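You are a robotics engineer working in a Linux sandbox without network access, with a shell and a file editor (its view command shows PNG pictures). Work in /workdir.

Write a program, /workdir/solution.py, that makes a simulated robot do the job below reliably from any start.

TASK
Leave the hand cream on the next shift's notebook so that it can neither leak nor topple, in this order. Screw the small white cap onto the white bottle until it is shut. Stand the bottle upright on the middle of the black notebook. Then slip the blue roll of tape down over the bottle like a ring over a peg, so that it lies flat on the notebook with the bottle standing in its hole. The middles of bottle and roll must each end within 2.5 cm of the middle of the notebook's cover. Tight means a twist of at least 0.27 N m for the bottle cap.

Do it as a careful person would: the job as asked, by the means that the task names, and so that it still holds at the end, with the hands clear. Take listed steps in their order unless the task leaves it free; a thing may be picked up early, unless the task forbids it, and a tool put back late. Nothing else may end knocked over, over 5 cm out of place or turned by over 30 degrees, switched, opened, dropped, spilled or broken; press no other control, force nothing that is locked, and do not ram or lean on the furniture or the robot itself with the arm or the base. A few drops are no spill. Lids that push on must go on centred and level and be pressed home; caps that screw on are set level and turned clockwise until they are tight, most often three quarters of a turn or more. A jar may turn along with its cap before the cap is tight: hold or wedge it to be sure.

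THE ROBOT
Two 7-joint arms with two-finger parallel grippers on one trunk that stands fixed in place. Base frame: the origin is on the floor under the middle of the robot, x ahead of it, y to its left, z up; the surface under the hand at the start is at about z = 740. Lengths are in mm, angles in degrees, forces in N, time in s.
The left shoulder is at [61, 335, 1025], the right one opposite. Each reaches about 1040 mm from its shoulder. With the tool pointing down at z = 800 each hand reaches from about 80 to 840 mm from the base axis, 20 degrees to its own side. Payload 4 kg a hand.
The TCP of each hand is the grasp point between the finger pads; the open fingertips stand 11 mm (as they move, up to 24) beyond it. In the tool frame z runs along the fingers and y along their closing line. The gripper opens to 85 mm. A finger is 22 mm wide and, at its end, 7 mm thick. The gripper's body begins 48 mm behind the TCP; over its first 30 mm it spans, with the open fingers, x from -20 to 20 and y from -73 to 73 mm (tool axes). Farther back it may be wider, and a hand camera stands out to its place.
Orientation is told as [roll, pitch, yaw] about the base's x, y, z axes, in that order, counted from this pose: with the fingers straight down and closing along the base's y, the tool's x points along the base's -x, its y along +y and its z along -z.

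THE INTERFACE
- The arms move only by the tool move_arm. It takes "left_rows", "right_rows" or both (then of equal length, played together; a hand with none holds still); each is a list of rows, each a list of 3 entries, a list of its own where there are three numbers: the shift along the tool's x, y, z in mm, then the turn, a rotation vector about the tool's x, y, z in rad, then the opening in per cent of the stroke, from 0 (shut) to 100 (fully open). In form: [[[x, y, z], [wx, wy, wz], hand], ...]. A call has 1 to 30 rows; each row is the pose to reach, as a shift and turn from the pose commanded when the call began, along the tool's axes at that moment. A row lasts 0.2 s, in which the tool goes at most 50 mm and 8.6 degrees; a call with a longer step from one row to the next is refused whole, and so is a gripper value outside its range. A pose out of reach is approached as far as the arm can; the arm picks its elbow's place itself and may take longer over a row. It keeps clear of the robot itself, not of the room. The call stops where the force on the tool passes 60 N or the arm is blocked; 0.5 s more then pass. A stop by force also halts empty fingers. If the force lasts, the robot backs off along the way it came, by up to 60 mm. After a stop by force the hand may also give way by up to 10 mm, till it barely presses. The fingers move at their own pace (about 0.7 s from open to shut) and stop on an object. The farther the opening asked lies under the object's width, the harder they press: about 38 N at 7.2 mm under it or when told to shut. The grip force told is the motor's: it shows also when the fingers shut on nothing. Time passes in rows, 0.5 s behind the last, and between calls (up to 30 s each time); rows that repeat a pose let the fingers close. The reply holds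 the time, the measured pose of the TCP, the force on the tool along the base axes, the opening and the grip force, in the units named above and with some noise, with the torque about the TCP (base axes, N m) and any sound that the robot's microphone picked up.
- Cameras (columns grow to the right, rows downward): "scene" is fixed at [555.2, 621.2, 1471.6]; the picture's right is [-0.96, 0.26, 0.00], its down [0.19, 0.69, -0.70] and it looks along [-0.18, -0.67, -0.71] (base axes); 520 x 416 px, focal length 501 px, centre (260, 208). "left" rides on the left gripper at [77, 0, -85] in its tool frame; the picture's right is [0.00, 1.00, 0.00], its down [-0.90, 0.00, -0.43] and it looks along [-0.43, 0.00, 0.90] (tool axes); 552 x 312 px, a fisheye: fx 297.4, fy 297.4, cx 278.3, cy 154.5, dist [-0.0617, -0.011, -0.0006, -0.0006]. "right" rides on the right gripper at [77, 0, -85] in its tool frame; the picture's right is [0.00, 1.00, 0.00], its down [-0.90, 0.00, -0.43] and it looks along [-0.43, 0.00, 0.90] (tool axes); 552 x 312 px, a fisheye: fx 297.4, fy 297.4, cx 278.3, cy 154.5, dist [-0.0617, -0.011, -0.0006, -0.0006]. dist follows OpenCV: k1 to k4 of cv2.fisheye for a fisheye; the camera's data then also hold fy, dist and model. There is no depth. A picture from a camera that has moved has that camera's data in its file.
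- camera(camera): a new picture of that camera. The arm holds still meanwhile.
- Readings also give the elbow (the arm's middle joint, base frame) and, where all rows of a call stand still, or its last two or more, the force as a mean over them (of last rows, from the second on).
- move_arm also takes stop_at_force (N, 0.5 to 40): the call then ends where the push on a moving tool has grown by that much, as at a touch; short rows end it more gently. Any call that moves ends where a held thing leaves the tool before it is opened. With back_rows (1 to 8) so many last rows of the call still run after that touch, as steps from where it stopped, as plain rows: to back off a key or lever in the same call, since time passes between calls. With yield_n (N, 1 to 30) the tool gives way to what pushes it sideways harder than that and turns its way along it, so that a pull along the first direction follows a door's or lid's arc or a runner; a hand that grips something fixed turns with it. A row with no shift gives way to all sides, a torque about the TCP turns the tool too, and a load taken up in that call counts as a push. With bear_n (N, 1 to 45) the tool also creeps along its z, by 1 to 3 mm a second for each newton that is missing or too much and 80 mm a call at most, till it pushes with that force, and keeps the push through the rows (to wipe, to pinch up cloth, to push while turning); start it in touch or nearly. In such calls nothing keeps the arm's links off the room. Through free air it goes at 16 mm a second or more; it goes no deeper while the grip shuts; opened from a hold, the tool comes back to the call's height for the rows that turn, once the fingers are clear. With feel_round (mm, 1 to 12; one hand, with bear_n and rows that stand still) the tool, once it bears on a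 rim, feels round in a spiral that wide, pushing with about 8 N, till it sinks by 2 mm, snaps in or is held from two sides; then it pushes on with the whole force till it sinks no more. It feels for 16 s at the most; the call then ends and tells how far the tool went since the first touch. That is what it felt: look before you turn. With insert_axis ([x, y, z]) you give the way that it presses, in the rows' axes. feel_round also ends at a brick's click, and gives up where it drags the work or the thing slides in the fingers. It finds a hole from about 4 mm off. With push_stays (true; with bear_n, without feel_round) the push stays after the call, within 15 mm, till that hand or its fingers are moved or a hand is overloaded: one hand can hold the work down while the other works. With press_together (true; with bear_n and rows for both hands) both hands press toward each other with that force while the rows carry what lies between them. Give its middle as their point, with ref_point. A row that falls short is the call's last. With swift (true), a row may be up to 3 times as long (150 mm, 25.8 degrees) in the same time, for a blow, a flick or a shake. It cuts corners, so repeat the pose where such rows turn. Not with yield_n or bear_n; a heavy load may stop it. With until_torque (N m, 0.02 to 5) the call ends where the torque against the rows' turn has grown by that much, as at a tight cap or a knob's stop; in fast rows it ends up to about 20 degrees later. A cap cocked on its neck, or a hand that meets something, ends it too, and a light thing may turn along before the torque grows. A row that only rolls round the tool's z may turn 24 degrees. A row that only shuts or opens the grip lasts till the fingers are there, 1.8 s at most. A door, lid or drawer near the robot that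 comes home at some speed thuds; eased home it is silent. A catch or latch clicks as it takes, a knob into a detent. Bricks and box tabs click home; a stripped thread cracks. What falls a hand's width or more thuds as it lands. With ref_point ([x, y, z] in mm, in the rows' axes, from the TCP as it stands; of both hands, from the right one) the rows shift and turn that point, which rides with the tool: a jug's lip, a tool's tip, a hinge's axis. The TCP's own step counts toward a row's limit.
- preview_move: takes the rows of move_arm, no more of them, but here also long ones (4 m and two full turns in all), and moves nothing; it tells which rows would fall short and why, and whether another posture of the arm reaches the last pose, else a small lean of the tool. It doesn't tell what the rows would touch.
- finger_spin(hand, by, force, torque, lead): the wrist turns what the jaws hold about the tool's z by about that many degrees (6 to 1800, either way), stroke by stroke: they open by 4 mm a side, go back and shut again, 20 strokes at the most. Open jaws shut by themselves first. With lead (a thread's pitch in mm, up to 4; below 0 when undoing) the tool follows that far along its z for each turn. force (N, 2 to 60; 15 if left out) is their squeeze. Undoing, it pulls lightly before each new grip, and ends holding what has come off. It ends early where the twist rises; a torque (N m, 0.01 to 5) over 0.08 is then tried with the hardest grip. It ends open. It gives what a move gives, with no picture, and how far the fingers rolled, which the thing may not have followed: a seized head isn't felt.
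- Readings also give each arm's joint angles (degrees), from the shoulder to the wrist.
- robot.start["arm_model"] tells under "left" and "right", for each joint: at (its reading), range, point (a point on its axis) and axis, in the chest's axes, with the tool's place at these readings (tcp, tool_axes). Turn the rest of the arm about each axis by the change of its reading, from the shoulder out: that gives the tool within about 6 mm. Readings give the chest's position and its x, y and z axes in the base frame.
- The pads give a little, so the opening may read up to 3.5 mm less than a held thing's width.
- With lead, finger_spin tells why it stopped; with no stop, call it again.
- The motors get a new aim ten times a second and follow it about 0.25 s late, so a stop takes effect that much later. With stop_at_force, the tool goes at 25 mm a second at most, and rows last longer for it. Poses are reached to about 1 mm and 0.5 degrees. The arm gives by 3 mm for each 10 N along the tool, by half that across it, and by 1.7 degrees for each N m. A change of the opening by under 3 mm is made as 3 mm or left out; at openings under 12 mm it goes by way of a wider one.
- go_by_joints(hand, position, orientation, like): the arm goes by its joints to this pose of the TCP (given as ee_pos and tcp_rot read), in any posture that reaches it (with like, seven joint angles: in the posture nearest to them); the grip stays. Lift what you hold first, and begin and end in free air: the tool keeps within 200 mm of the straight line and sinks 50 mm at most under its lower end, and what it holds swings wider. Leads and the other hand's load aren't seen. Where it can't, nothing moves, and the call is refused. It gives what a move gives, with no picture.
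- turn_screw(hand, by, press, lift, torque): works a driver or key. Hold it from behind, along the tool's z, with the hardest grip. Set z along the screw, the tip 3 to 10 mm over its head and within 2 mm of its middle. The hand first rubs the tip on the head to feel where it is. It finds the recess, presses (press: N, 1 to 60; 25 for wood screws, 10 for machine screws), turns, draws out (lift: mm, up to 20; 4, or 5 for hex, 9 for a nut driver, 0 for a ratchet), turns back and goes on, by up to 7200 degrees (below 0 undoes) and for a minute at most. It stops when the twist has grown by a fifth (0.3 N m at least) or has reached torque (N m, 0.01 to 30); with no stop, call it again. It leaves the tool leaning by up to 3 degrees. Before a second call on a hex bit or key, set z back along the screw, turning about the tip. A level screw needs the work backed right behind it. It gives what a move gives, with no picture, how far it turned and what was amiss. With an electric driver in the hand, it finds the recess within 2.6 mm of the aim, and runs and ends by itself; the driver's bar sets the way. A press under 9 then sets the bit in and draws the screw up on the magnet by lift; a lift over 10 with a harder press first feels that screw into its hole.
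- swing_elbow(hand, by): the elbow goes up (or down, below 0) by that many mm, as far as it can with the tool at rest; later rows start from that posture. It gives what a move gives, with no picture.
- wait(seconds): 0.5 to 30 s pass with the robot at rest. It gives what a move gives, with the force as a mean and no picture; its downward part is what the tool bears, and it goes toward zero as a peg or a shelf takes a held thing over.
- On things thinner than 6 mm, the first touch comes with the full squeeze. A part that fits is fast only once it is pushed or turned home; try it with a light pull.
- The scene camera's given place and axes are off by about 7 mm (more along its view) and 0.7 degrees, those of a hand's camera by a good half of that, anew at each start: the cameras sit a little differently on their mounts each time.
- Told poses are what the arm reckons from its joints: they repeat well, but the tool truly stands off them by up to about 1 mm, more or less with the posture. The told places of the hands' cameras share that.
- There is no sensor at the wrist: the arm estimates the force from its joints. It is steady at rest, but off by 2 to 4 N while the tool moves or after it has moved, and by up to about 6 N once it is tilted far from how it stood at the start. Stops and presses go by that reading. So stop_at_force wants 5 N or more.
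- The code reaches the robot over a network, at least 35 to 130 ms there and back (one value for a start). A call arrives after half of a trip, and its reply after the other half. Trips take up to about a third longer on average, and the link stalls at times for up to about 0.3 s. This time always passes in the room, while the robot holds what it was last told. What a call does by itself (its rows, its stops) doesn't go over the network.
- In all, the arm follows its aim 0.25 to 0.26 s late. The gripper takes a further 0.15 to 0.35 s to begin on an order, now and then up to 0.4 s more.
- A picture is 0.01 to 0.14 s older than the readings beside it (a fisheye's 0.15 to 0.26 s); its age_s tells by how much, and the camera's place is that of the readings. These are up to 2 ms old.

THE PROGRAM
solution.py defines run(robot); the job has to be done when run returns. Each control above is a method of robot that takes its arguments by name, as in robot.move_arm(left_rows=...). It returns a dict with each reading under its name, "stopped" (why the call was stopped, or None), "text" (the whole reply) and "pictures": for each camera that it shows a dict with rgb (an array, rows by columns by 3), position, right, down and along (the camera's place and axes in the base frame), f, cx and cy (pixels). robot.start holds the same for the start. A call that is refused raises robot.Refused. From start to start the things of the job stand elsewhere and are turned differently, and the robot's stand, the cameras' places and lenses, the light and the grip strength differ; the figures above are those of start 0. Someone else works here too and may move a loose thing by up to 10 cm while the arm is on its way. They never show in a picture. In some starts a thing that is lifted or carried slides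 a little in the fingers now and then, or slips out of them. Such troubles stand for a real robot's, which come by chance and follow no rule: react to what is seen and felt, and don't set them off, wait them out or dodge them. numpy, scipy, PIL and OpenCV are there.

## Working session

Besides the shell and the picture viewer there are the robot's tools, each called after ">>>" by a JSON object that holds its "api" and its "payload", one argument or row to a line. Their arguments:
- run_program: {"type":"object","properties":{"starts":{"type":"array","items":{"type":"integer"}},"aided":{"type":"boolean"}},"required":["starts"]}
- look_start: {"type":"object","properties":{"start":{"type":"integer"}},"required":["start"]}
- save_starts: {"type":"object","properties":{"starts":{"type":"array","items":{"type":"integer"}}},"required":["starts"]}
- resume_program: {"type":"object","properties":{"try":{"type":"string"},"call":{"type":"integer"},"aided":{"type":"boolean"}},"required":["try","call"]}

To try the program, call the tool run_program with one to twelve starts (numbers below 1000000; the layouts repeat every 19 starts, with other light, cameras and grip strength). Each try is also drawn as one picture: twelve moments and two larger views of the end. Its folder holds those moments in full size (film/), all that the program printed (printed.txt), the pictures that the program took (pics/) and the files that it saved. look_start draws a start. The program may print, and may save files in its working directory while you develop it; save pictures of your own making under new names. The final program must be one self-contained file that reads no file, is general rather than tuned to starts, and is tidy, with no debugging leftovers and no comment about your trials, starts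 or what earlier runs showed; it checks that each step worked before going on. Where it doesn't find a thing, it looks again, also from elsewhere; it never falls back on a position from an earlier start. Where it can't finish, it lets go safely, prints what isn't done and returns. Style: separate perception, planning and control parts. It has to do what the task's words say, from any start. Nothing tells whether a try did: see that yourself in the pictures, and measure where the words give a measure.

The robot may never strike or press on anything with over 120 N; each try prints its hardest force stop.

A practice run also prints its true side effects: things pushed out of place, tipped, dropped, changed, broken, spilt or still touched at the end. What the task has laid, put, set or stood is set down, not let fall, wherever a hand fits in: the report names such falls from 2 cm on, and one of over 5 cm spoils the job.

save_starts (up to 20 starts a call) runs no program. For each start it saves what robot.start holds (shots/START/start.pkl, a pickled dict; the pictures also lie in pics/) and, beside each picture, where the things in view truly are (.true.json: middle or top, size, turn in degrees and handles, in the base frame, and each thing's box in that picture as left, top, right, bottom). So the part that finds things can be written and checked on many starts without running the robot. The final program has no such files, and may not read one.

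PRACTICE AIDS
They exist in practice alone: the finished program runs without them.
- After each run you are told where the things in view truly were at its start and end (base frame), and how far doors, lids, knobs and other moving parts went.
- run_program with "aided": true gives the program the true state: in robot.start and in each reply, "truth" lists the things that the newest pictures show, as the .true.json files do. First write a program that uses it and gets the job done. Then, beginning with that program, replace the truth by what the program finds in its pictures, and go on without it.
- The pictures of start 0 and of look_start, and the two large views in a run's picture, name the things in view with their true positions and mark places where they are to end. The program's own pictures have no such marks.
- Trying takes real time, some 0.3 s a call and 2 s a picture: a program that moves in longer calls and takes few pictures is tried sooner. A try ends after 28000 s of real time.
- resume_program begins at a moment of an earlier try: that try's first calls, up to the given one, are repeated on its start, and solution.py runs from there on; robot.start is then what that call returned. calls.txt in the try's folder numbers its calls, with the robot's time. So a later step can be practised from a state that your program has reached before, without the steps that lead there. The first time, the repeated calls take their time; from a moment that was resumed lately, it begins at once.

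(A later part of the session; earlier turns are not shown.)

>>> {"api": "run_program", "payload": {
  "starts": [46,41,51],
  "aided": true
}}

```text
start 46: the program ran to its end; ended at 172 s after 95 calls; force stops 0; side effects: none; picture: runs/015_start46/film.png
truly, at the start (base frame, mm): hand cream bottle middle [474.0, -51.0, 781.0], turned -3.0 degrees; notebook middle [677.0, 98.0, 746.0], turned 146.0 degrees; masking tape middle [245.0, -209.0, 752.0], turned -164.0 degrees; bottle cap middle [510.0, 270.0, 747.0], turned 90.0 degrees
truly, at the end (base frame, mm): hand cream bottle middle [473.0, -51.0, 781.0], turned -3.0 degrees; notebook middle [677.0, 98.0, 746.0], turned 146.0 degrees; masking tape middle [245.0, -209.0, 752.0], turned -164.0 degrees; bottle cap middle [473.0, -51.0, 820.0], turned -139.0 degrees
SUM touch 7 True 0.6807142299214775
Stopping: test over.
Not done: the bottle does not stand on the middle of the notebook; the roll does not lie round the bottle.
SUM calls 95 pics 16 time 172.3 wall 770.0 mount [ 3.1  0.3  5.1  0.   0.1 -0. ] [-0.2  1.8 -4.1  0.   0.   0. ]

start 41: the program ran to its end; ended at 178 s after 96 calls; force stops 0; side effects: none; picture: runs/015_start41/film.png
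truly, at the start (base frame, mm): hand cream bottle middle [462.0, 147.0, 781.0], turned -89.0 degrees; notebook middle [576.0, -96.0, 746.0], turned -122.0 degrees; masking tape middle [452.0, -526.0, 752.0], turned 156.0 degrees; bottle cap middle [510.0, 220.0, 747.0], turned 90.0 degrees
truly, at the end (base frame, mm): hand cream bottle middle [461.0, 147.0, 781.0], turned -89.0 degrees; notebook middle [576.0, -96.0, 746.0], turned -122.0 degrees; masking tape middle [452.0, -526.0, 752.0], turned 156.0 degrees; bottle cap middle [461.0, 147.0, 820.0], turned -134.0 degrees
SUM touch 12 True 0.4117895165744585
Stopping: test over.
Not done: the bottle does not stand on the middle of the notebook; the roll does not lie round the bottle.
SUM calls 96 pics 17 time 178.4 wall 774.0 mount [-1.   2.2  0.9 -0.1 -0.   0.3] [-1.4 -1.8  5.1  0.   0.   0. ]

start 51: the program ran to its end; ended at 170 s after 99 calls; force stops 0; side effects: none; picture: runs/015_start51/film.png
truly, at the start (base frame, mm): hand cream bottle middle [635.0, 149.0, 781.0], turned 79.0 degrees; notebook middle [646.0, -21.0, 746.0], turned -78.0 degrees; masking tape middle [459.0, -341.0, 752.0], turned -87.0 degrees; bottle cap middle [510.0, 320.0, 747.0], turned 90.0 degrees
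truly, at the end (base frame, mm): hand cream bottle middle [634.0, 149.0, 781.0], turned 77.0 degrees; notebook middle [646.0, -21.0, 746.0], turned -78.0 degrees; masking tape middle [459.0, -341.0, 752.0], turned -87.0 degrees; bottle cap middle [634.0, 149.0, 820.0], turned -161.0 degrees
SUM touch 18 True 0.7851237922765222
Stopping: test over.
Not done: the bottle does not stand on the middle of the notebook; the roll does not lie round the bottle.
SUM calls 99 pics 17 time 170.5 wall 766.0 mount [-3.9  3.1 -0.5 -0.1 -0.1 -0. ] [0.3 5.3 3.1 0.  0.  0. ]
```

```bash
cd /workdir/dev; cat build.sh; wc -l src/*; ls; ls ../runs | tail -20
```

```text
#!/bin/bash
cd /workdir/dev
if [ "$1" = final ]; then cat src/*.py | grep -v 'if DEBUG' > ../solution.py; else cat src/*.py devwrap.py > ../solution.py; fi
python -m py_compile ../solution.py && wc -l ../solution.py
  168 src/0_head.py
  379 src/1_see.py
  457 src/2_plan.py
  164 src/3_control.py
  505 src/4_job.py
 1673 total
build.sh
cam.py
crops.py
devwrap.py
ed.py
exp1.py
exp2.py
exp3.py
exp4.py
job_aided.py
kin0.py
lg.sh
lib0.py
log.sh
mock.py
prank_cock.py
prank_push.py
prank_tip.py
sheet.py
show.py
src
src_v1
src_v2
t1.py
t2.py
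tbook.py
tcal.py
tcap.py
tcol.py
tly.py
tly2.py
tplan.py
treg.py
troute.py
tsee.py
ttwist.py
012_start42
012_start44
012_start46
012_start47
012_start48
012_start49
012_start50
012_start51
012_start53
012_start54
012_start56
013_start57
013_start58
013_start62
014_start57
014_start58
014_start62
015_start41
015_start46
015_start51
```

```bash
cd /workdir/dev; cat src/0_head.py src/1_see.py
```

```text
"""Cap the hand cream, stand it on the notebook and slip the roll of tape over it.

The right hand holds the bottle from the side while the left hand screws the cap on
from above.  The right hand then stands the bottle on the notebook and lays the roll,
which it holds by its wall, around it.  Things are found with the hands' cameras.

Lengths are in mm, angles in degrees, forces in N and torques in N m; places are in
the base frame.
"""
import math
from dataclasses import dataclass, field, replace
from itertools import islice, product

import cv2
import numpy as np
from scipy.ndimage import map_coordinates
from scipy.optimize import least_squares
from scipy.spatial.transform import Rotation

# ----------------------------------------------------------------------------------
# The things, and geometry shared by all parts
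# ----------------------------------------------------------------------------------

TABLE_Z = 740.0
TABLE_X, TABLE_Y = (260.0, 740.0), (-560.0, 560.0)      # surely on the table
SEARCH_X, SEARCH_Y = (120.0, 960.0), (-760.0, 760.0)    # perhaps on it
CAP_RADIUS, CAP_HEIGHT = 15.0, 14.0
BOTTLE_RADIUS, BODY_HEIGHT, SHOULDER_HEIGHT = 19.0, 62.0, 70.0
NECK_RADIUS, MOUTH_RADIUS, NECK_HEIGHT, CAPPED_HEIGHT = 12.5, 10.7, 83.0, 86.7
ROLL_RADIUS, HOLE_RADIUS, ROLL_HEIGHT = 56.0, 38.0, 25.0
BOOK_SIZE, BOOK_HEIGHT = np.array([155.0, 210.0]), 13.0
ROUND_SIZES = {"cap": (CAP_RADIUS, CAP_HEIGHT), "bottle": (BOTTLE_RADIUS, CAPPED_HEIGHT),
               "roll": (ROLL_RADIUS, ROLL_HEIGHT)}
UPRIGHT, UPSIDE_DOWN, ON_SIDE = "upright", "upside down", "on its side"
FIRST_TOLERANCE, LAST_TOLERANCE = 9.0, 20.0   # from the notebook's middle, as measured

UP = np.array([0.0, 0.0, 1.0])
FINGERS_DOWN = np.diag([-1.0, 1.0, -1.0])


class Unfinished(Exception):
    """The job cannot be taken any further."""


class Setback(Exception):
    """A step went wrong in a way that is worth another look and another attempt."""


class NoWay(Setback):
    """A hand cannot get to a pose; it has not moved."""


def heading(azimuth):
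    return np.array([math.cos(math.radians(azimuth)), math.sin(math.radians(azimuth)), 0.0])


def unit(vectors):
    return vectors / np.linalg.norm(vectors, axis=-1, keepdims=True)


def at_height(point, z):
    return np.array([point[0], point[1], z], float)


def distance(a, b):
    """How far apart two points are, seen from above."""
    return math.hypot(a[0] - b[0], a[1] - b[1])


def tool_axes(roll_pitch_yaw):
    return Rotation.from_euler("xyz", roll_pitch_yaw, degrees=True).as_matrix() @ FINGERS_DOWN


def fingertip_reach(gap):
    """How far the fingertips stand beyond the TCP at this opening."""
    return float(np.interp(gap, [18, 30, 40, 60, 85], [24.5, 23.7, 22.8, 19.3, 11.2]))


@dataclass(frozen=True)
class Pose:
    """A tool pose with level jaws.

    The fingers point toward `azimuth`, `dip` below the horizontal, with the camera on
    top; when they point straight down the camera is on the side of `azimuth`.
    """
    point: np.ndarray
    azimuth: float
    dip: float = 90.0

    @property
    def axes(self):
        return tool_axes([0.0, 90.0 - self.dip, self.azimuth - 180.0])

    def shifted(self, shift):
        return replace(self, point=self.point + shift)

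    def at_height(self, z):
        return replace(self, point=at_height(self.point, z))

    def drawn_back(self, length):
        return self.shifted(-length * self.axes[:, 2])

    def turned(self, angle):
        return replace(self, azimuth=self.azimuth + angle)

    def toward(self, other, share):
        turn = (other.azimuth - self.azimuth + 180.0) % 360.0 - 180.0
        return Pose(self.point + share * (other.point - self.point),
                    self.azimuth + share * turn, self.dip + share * (other.dip - self.dip))


@dataclass
class Scene:
    """What is known of the table; `places` holds the middle of each thing's foot."""
    wall: float = SEARCH_X[1]
    places: dict = field(default_factory=dict)
    turns: dict = field(default_factory=dict)
    lies: dict = field(default_factory=dict)
    maybe_fallen: set = field(default_factory=set)
    cap_on: bool = False
    cap_turned: float = 0.0
    cap_tight: bool = False

    def note(self, name, foot, turn=0.0, lie=UPRIGHT):
        self.places[name], self.turns[name], self.lies[name] = foot, turn, lie

    def forget(self, name):
        self.places.pop(name, None)
        self.maybe_fallen.add(name)

    def size(self, name):
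        """The radius and the height of an upright cylinder that holds a round thing."""
        radius, height = ROUND_SIZES[name]
        if self.lies[name] == ON_SIDE:
            return math.hypot(radius, height / 2.0), 2.0 * radius
        return radius, height

    def beyond(self, name, points):
        """How far each point lies outside the thing's outline, seen from above; and its top."""
        place = self.places[name]
        if name == "notebook":
            return self.beyond_book(points), place[2] + BOOK_HEIGHT
        radius, height = self.size(name)
        return np.linalg.norm(points[..., :2] - place[:2], axis=-1) - radius, place[2] + height

    def beyond_book(self, points):
        if "notebook" not in self.places:
            return np.full(points.shape[:-1], math.inf)
        sides = np.array([heading(self.turns["notebook"] + turn)[:2] for turn in (0.0, 90.0)])
        over = np.abs((points[..., :2] - self.places["notebook"][:2]) @ sides.T) - BOOK_SIZE / 2
        return np.linalg.norm(np.maximum(over, 0.0), axis=-1) + np.minimum(over.max(axis=-1), 0.0)

    def surface(self, points):
        """The height of the table or the notebook under each point."""
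        return TABLE_Z + BOOK_HEIGHT * (self.beyond_book(points) <= 0.0)

    def apart(self, one, other):
        if one not in self.places or other not in self.places:
            return math.inf
        return distance(self.places[one], self.places[other])

    def bottle_placed(self):
        tolerance = LAST_TOLERANCE if self.roll_placed() else FIRST_TOLERANCE
        return self.apart("bottle", "notebook") <= tolerance and self.lies["bottle"] == UPRIGHT

    def roll_placed(self):
        return (self.apart("roll", "notebook") <= LAST_TOLERANCE
                and self.apart("roll", "bottle") <= HOLE_RADIUS - BOTTLE_RADIUS + 4.0)


# ----------------------------------------------------------------------------------
# Perception
# ----------------------------------------------------------------------------------

LENS_ANGLE = math.radians(59.0)     # the picture is black beyond this
LEAST_SCORE, LEAST_SUPPORT = 0.62, 0.45
AROUND = np.array([heading(angle) for angle in np.arange(0.0, 360.0, 6.0)])


def ramp(values, zero, one):
    return np.clip((values - zero) / (one - zero), 0.0, 1.0)


def grid(xs, ys, step):
    x, y = np.meshgrid(np.arange(*xs, step), np.arange(*ys, step), indexing="ij")
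    return np.stack([x, y, np.full_like(x, TABLE_Z)], axis=-1)


class Camera:
    """A fisheye camera; `mount` is the shift and the turn by which it is off its told pose."""

    def __init__(self, picture, mount):
        told = np.array([picture["right"], picture["down"], picture["along"]], float).T
        self.eye = np.array(picture["position"]) + told @ mount[:3]
        self.axes = told @ Rotation.from_rotvec(mount[3:], degrees=True).as_matrix()
        self.focal = np.array([picture["f"], picture["fy"]])
        self.centre = np.array([picture["cx"], picture["cy"]])
        self.angles = np.linspace(0.0, 1.3, 261)
        self.spreads = self.angles * np.polyval([*picture["dist"][::-1], 1.0], self.angles ** 2)

    def pixels(self, points):
        local = (points - self.eye) @ self.axes
        aside = np.linalg.norm(local[..., :2], axis=-1) + 1e-9
        spread = np.interp(np.arctan2(aside, local[..., 2]), self.angles, self.spreads)
        return self.centre + self.focal * local[..., :2] * (spread / aside)[..., None]

    def rays(self, pixels):
        flat = (pixels - self.centre) / self.focal
        spread = np.linalg.norm(flat, axis=-1, keepdims=True) + 1e-9
        angle = np.interp(spread, self.spreads, self.angles)
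        return np.concatenate([flat / spread * np.sin(angle), np.cos(angle)], axis=-1) @ self.axes.T

    def points_at(self, pixels, z):
        rays = self.rays(pixels)
        return self.eye + rays * ((z - self.eye[2]) / rays[..., 2])[..., None]


class View:
    """A picture, sorted into colours; `blockers` are balls that may hide things in it."""

    def __init__(self, picture, mount, blockers):
        self.picture, self.camera = picture, Camera(picture, mount)
        rgb = cv2.GaussianBlur(picture["rgb"].astype(np.float32), (0, 0), 0.6)
        self.free_depth = self.depth_of(blockers, rgb.shape[:2])
        soft = cv2.GaussianBlur(rgb, (0, 0), 1.0)
        warmth = (soft[..., 0] - soft[..., 2]) / (soft.sum(axis=2) + 15.0)
        wood, wood_warmth = self.table_colour(rgb, warmth)
        blue = ramp(wood_warmth - warmth, 0.18, 0.29)
        plain = ramp(wood_warmth - warmth, 0.035, 0.095) * (1.0 - blue)
        reds, blues = rgb[..., 0] / wood[0], rgb[..., 2] / wood[2]
        self.maps = {"blue": blue, "plain": plain,
                     "white": plain * ramp(blues, 1.2, 1.7), "light": blues / 1.5,
                     "pale": plain * ramp(blues, 0.85, 1.3),
                     "black": plain * ramp(reds, 1.0, 0.7), "dark": 2.0 * ramp(reds, 1.0, 0.0)}

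    def table_colour(self, rgb, warmth):
        """The colour and warmth of the wood, which is the warmest and commonest thing on the table."""
        on_table = self.read(warmth, grid(TABLE_X, TABLE_Y, 10.0))
        if np.isfinite(on_table).sum() < 50:
            raise Setback("the picture does not show the table")
        woody = (np.abs(warmth - np.nanpercentile(on_table, 70)) < 0.04) & (self.free_depth > 0.0)
        return np.median(rgb[woody], axis=0), np.median(warmth[woody])

    def depth_of(self, balls, shape):
        """For each pixel, how far its ray goes before it meets a ball."""
        rays = self.camera.rays(np.indices(shape)[::-1].transpose(1, 2, 0)).astype(np.float32)
        depth = np.where(rays @ self.camera.axes[:, 2] > math.cos(LENS_ANGLE), 1e4, 0.0)
        for *centre, radius in balls:
            toward = np.array(centre) - self.camera.eye
            tangent = toward @ toward - radius ** 2
            if tangent > 0.0:
                along = rays @ toward.astype(np.float32)
                met = along > math.sqrt(tangent)
                depth[met] = np.minimum(depth[met], along[met] - np.sqrt(along[met] ** 2 - tangent))
        return depth

    def read(self, image, points):
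        """The image's values at these points, NaN where they are not in sight."""
        where = np.moveaxis(self.camera.pixels(points), -1, 0)[::-1]
        values = map_coordinates(image, where, order=1, cval=np.nan)
        free = map_coordinates(self.free_depth, where, order=0, cval=0.0)
        return np.where(np.linalg.norm(points - self.camera.eye, axis=-1) < free, values, np.nan)

    def sample(self, name, points):
        return self.read(self.maps[name], points)

    def edges(self, name, points, outward, width):
        """How far outward of each point the map falls off most steeply, and by how much."""
        offsets = np.linspace(-width, width, 33)
        values = self.sample(name, points[:, None] + offsets[:, None] * outward[:, None])
        fall = np.maximum(values[:, :-1] - values[:, 1:], 0.0)
        middles = (offsets[:-1] + offsets[1:]) / 2.0
        peak = middles[fall.argmax(axis=1)]
        near = (np.abs(middles - peak[:, None]) < 0.35 * width) * fall
        sharp = near ** 2 + 1e-12
        return sharp @ middles / sharp.sum(axis=1), near.sum(axis=1)


@dataclass(frozen=True)
class Shape:
    """How a thing looks; `corners` are the (height, radius) of an upright round one.

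    Its `colour` is judged `band` to either side of its outline.  It is measured by the
    edges of `edge_map` from the height `crisp_from` up, as lower ones may lie in shade.
    """
    colour: str
    edge_map: str
    band: float
    corners: tuple = ()
    crisp_from: float = 0.0
    turns = (0.0,)

    def core(self, feet):
        """For each foot, points that must show the thing's colour."""
        return feet[:, None] + np.array([0.25, 0.5])[:, None] * self.corners[-1][0] * UP

    def outline(self, eye, feet, _turn):
        """For each foot, points of the outline as seen from the eye; and their normals."""
        heights, radii = np.array(self.corners).T
        aside = (feet - eye) @ AROUND.T
        below = eye[2] - feet[:, 2, None] - heights
        corner = ((aside[:, :, None] + radii) / below[:, None]).argmax(axis=2)[..., None]
        return feet[:, None] + radii[corner] * AROUND + heights[corner] * UP, AROUND


class Flask(Shape):
    """The open bottle, whose middle is dark when seen from above."""

    def core(self, feet):
        return feet[:, None] + 0.8 * BOTTLE_RADIUS * AROUND[::10] + BODY_HEIGHT * UP


class Mouth(Flask):
    """The open bottle from close by, where the dark hole within its rim counts too."""

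    def outline(self, eye, feet, turn):
        points, normals = super().outline(eye, feet, turn)
        rim = feet[:, None] + MOUTH_RADIUS * AROUND + NECK_HEIGHT * UP
        return np.concatenate([points, rim], axis=1), np.r_[normals, -AROUND]


class Roller(Shape):
    """A round thing on its side, with its top toward the turn."""
    turns = tuple(np.arange(0.0, 360.0, 12.0))

    def core(self, feet):
        return feet[:, None] + self.corners[0][1] * UP

    def contour(self):
        """The outline along the axis, across it and toward the bulge of the top's rim."""
        heights, radii = np.array(self.corners).T
        flank = np.linspace(heights[0], heights[-1], 3 + round(heights[-1] / 6.0))[1:-1]
        flank = np.c_[flank, np.interp(flank, heights, radii), np.zeros(len(flank))]
        across = np.linspace(-1.0, 1.0, 11)
        rim = np.c_[np.zeros(11), across, np.sqrt(1.0 - across ** 2)]
        top, base = radii[-1] * rim + [heights[-1], 0, 0], -radii[0] * rim + [heights[0], 0, 0]
        return np.r_[top, flank[::-1], base, flank * [1, -1, 1]] - [heights[-1] / 2.0, 0, 0]

    def outline(self, eye, feet, turn):
        axis, middles = heading(turn), self.core(feet)
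        side = unit(np.cross(axis, middles - eye))
        along, across, bulging = self.contour().T[..., None]
        rays = middles + along * axis - eye
        rays += across * side + bulging * np.sign(rays @ axis)[..., None] * np.cross(axis, side)
        corners = eye + rays * (middles - eye)[..., 2:] / rays[..., 2:]
        following = np.roll(corners, -1, axis=1)
        return (corners + following) / 2.0, unit(np.cross(following - corners, UP))


class Ring(Shape):
    def core(self, feet):
        return feet[:, None] + (ROLL_RADIUS - 7.0) * AROUND[::5] + ROLL_HEIGHT * UP


class Cover(Shape):
    turns = tuple(np.arange(0.0, 180.0, 6.0))

    def core(self, feet):
        return feet[:, None] + 0.42 * BOOK_SIZE[0] * AROUND[::5] + BOOK_HEIGHT * UP

    def outline(self, _eye, feet, turn):
        points, normals = [], []
        for side in range(4):
            out, along = heading(turn + 90.0 * side), heading(turn + 90.0 * side + 90.0)
            depth, length = np.roll(BOOK_SIZE, side) / 2.0
            points += [depth * out + share * length * along for share in np.linspace(-0.85, 0.85, 12)]
            normals += [out] * 12
        return feet[:, None] + np.array(points) + BOOK_HEIGHT * UP, np.array(normals)


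CAP = ((0.0, CAP_RADIUS), (CAP_HEIGHT, CAP_RADIUS))
BODY = ((1.5, BOTTLE_RADIUS), (BODY_HEIGHT, BOTTLE_RADIUS))
OPEN_BOTTLE = (*BODY, (SHOULDER_HEIGHT, NECK_RADIUS), (NECK_HEIGHT, NECK_RADIUS))
CAPPED_BOTTLE = (*BODY, (SHOULDER_HEIGHT, CAP_RADIUS), (CAPPED_HEIGHT, CAP_RADIUS))
SHAPES = {
    "cap": Shape("white", "light", 5.0, CAP, CAP_HEIGHT),
    "cap either way up": Shape("pale", "light", 4.0, CAP, CAP_HEIGHT),
    "bottle": Flask("pale", "light", 5.0, OPEN_BOTTLE),
    "mouth": Mouth("pale", "light", 2.0, OPEN_BOTTLE, NECK_HEIGHT),
    "capped bottle": Shape("pale", "light", 5.0, CAPPED_BOTTLE),
    "lid": Shape("pale", "light", 3.5, ((CAPPED_HEIGHT, CAP_RADIUS),), CAPPED_HEIGHT),
    "roll": Ring("blue", "blue", 7.0, ((0.0, ROLL_RADIUS), (ROLL_HEIGHT, ROLL_RADIUS))),
    "notebook": Cover("black", "dark", 14.0),
}


@dataclass
class Sighting:
    foot: np.ndarray
    turn: float
    score: float    # the share of the outline that has the thing's colour on its inside alone
    support: float  # the share of its crisp part that lies on an edge
    lie: str = UPRIGHT


def outline_scores(view, shape, feet, turn, least_seen=0.75):
    points, normals = shape.outline(view.camera.eye, feet, turn)
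    inside = view.sample(shape.colour, points - shape.band * normals)
    outside = view.sample(shape.colour, points + shape.band * normals)
    contrast = inside * (1.0 - outside)
    seen = np.isfinite(contrast).sum(axis=1)
    return np.nansum(contrast, axis=1) / np.maximum(seen, least_seen * points.shape[1])


def crisp_edges(view, shape, foot, turn, width):
    """Points and normals of the outline, how far outward its edges lie, and their strength."""
    (points,), normals = shape.outline(view.camera.eye, foot[None], turn)
    normals = normals.reshape(points.shape)
    offsets, falls = view.edges(shape.edge_map, points, normals, width)
    crisp = np.isfinite(falls) & (points[:, 2] > foot[2] + shape.crisp_from - 0.1)
    return points[crisp], normals[crisp], offsets[crisp], falls[crisp]


def refine(view, shape, foot, turn=0.0, least_seen=0.75, ranging=False):
    """Shifts and turns the outline onto the edges that lie near it.

    With `ranging`, the size of a round top also tells how far off it is.
    """
    foot = np.array(foot, float)
    for width in shape.band * np.array([1.3, 1.0, 0.7, 0.7]):
        points, normals, offsets, falls = crisp_edges(view, shape, foot, turn, width)
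        levers = np.cross(points - foot, normals)[:, 2] / 100.0
        sizes = ((points - foot) * normals).sum(axis=1) / 10.0 if ranging else np.ones(len(normals))
        rates = np.c_[normals[:, :2], levers, sizes]
        trust, step = ramp(falls, 0.08, 0.3), np.zeros(4)
        for _ in range(6):
            weights = trust / (1.0 + ((offsets - rates @ step) / (0.2 * width)) ** 2)
            weighted = rates.T * weights
            step = np.linalg.solve(weighted @ rates + np.diag([0.1, 0.1, 0.1, 4.0]), weighted @ offsets)
        foot[:2] += step[:2]
        turn += math.degrees(step[2] / 100.0)
        if ranging:
            foot += (view.camera.eye - foot - shape.crisp_from * UP) * step[3] / (10.0 + step[3])
    score = outline_scores(view, shape, foot[None], turn, least_seen)[0]
    return Sighting(foot, turn, float(score), float(weights.sum() / max(len(weights), 12)))


def shape_of(name, scene):
    return SHAPES["capped bottle" if name == "bottle" and scene.cap_on else name]


def match(view, shape, scene):
    """The place on the table that best fits the shape, or None if none fits well."""
    feet = grid((SEARCH_X[0], scene.wall), SEARCH_Y, 0.7 * shape.band).reshape(-1, 3)
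    if not isinstance(shape, Cover):
        feet[:, 2] = scene.surface(feet)
    filled = view.sample(shape.colour, shape.core(feet))
    seen = np.maximum(np.isfinite(filled).sum(axis=1), 0.6 * filled.shape[1])
    feet = feet[np.nansum(filled, axis=1) > 0.45 * seen]
    if len(feet) == 0:
        return None
    scores = np.array([outline_scores(view, shape, feet, turn) for turn in shape.turns])
    likely = np.argsort(-scores.max(axis=1))[:4]
    sighting = max((refine(view, shape, feet[scores[each].argmax()], shape.turns[each]) for each in likely),
                   key=lambda sighting: sighting.score + sighting.support)
    return sighting if sighting.score >= LEAST_SCORE and sighting.support >= LEAST_SUPPORT else None


def find(view, name, scene):
    """Where on the table the thing is and how it lies, or None if the view does not show it."""
    shape = shape_of(name, scene)
    if name not in scene.maybe_fallen or name not in ("cap", "bottle"):
        return match(view, shape, scene)
    standing = match(view, SHAPES["cap either way up"] if name == "cap" else shape, scene)
    lying = match(view, Roller("pale", "light", 4.0, shape.corners), scene)
    if DEBUG: print('lie', standing, lying)
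    if lying and lying.score > 0.85 and (standing is None or lying.support > standing.support):
        return replace(lying, lie=ON_SIDE)
    if name == "cap" and standing and is_hollow(view, standing.foot + CAP_HEIGHT * UP):
        return replace(standing, lie=UPSIDE_DOWN)
    return standing


def is_hollow(view, top):
    """Whether the cap is darker in its middle than on its rim."""
    middle, rim = (np.nanmedian(view.sample("light", top + radius * AROUND)) for radius in (5.0, 13.5))
    if DEBUG: print('hollow', round(middle / rim, 2))
    return middle < 0.85 * rim


def bottle_has_stayed(view, scene):
    """Whether the bottle, of which a hand may hide much, is still where the scene has it."""
    place = scene.places["bottle"]
    sighting = refine(view, shape_of("bottle", scene), place, least_seen=0.4)
    return sighting.score >= 0.5 and distance(sighting.foot, place) <= 7.0


def top_of(name, scene):
    """The name of the shape by which a thing is tracked from close by."""
    return ("lid" if scene.cap_on else "mouth") if name == "bottle" else name


def track(view, name, foot, reach, ranging=False):
    """The exact foot of a thing that is within `reach` of this one, or None."""
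    shape = SHAPES[name]
    shifts = np.linspace(-reach, reach, 2 * math.ceil(reach / shape.band / 1.5) + 1)
    sighting = max((refine(view, shape, foot + [x, y, 0.0], ranging=ranging) for x in shifts for y in shifts),
                   key=lambda sighting: sighting.support)
    if DEBUG: print('track', name, (sighting.foot - foot).round(1), round(sighting.support, 2))
    found = sighting.support >= LEAST_SUPPORT and distance(sighting.foot, foot) <= 1.5 * reach
    return sighting.foot if found else None


def shows_lid(view, foot):
    """Whether the capped bottle's top, even in shade, is where this foot would put it."""
    pale = view.sample("pale", foot + CAPPED_HEIGHT * UP + 0.5 * CAP_RADIUS * AROUND)
    if DEBUG: print('lid', np.isfinite(pale).mean().round(2), np.nanmean(pale).round(2))
    return np.nansum(pale) > 0.6 * max(np.isfinite(pale).sum(), 0.3 * len(pale))


def find_wall(view):
    """The x of the table's far edge, or None if it is not in sight."""
    points = grid(SEARCH_X, SEARCH_Y, 4.0)
    plain = view.sample("plain", points)
    seen = np.isfinite(plain).sum(axis=1)
    wood = np.nansum(1.0 - plain, axis=1)
    wooden = np.flatnonzero(wood > np.maximum(0.3 * seen, 8.0))
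    if len(wooden) < 20:
        return None
    edge = max(np.split(wooden, np.flatnonzero(np.diff(wooden) > 8) + 1), key=len)[-1]
    return float(points[edge, 0, 0]) if edge + 5 < len(seen) and seen[edge + 5] > 25 else None


def shifted_mount(view, name, foot):
    """A camera's mount, from one close view of a thing whose foot is known; or None."""
    seen = track(view, name, foot, 15.0, ranging=True)
    return None if seen is None else np.r_[(foot - seen) @ view.camera.axes, np.zeros(3)]


def fit_mount(views, feet):
    """A camera's mount, from its views of the cap; None if the cap did not lie still."""
    samples = []
    for view, foot in zip(views, feet):
        points, normals, offsets, falls = crisp_edges(view, SHAPES["cap"], foot, 0.0, 2.5)
        found = (points + offsets[:, None] * normals)[falls > 0.2]
        samples.append((view.picture, view.camera.pixels(found), found[:, 2]))

    def misfits(unknowns):
        mount, middle, radius = unknowns[:6], unknowns[6:8], unknowns[8]
        rims = np.concatenate([Camera(picture, mount).points_at(pixels, z) for picture, pixels, z in samples])
        likely = np.r_[mount[:3] / 3.0, mount[3:] / 0.3, (radius - CAP_RADIUS) / 0.3]
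        return np.r_[np.linalg.norm(rims[:, :2] - middle, axis=1) - radius, 0.6 * likely]

    first = np.r_[np.zeros(6), np.mean(feet, axis=0)[:2], CAP_RADIUS]
    fit = least_squares(misfits, least_squares(misfits, first).x, loss="soft_l1", f_scale=0.5)
    if DEBUG: print('fit', fit.x[6:].round(2).tolist(), np.percentile(np.abs(fit.fun), [50, 85]).round(2).tolist())
    return fit.x[:6] if np.percentile(np.abs(fit.fun), 85) < 1.0 else None
```

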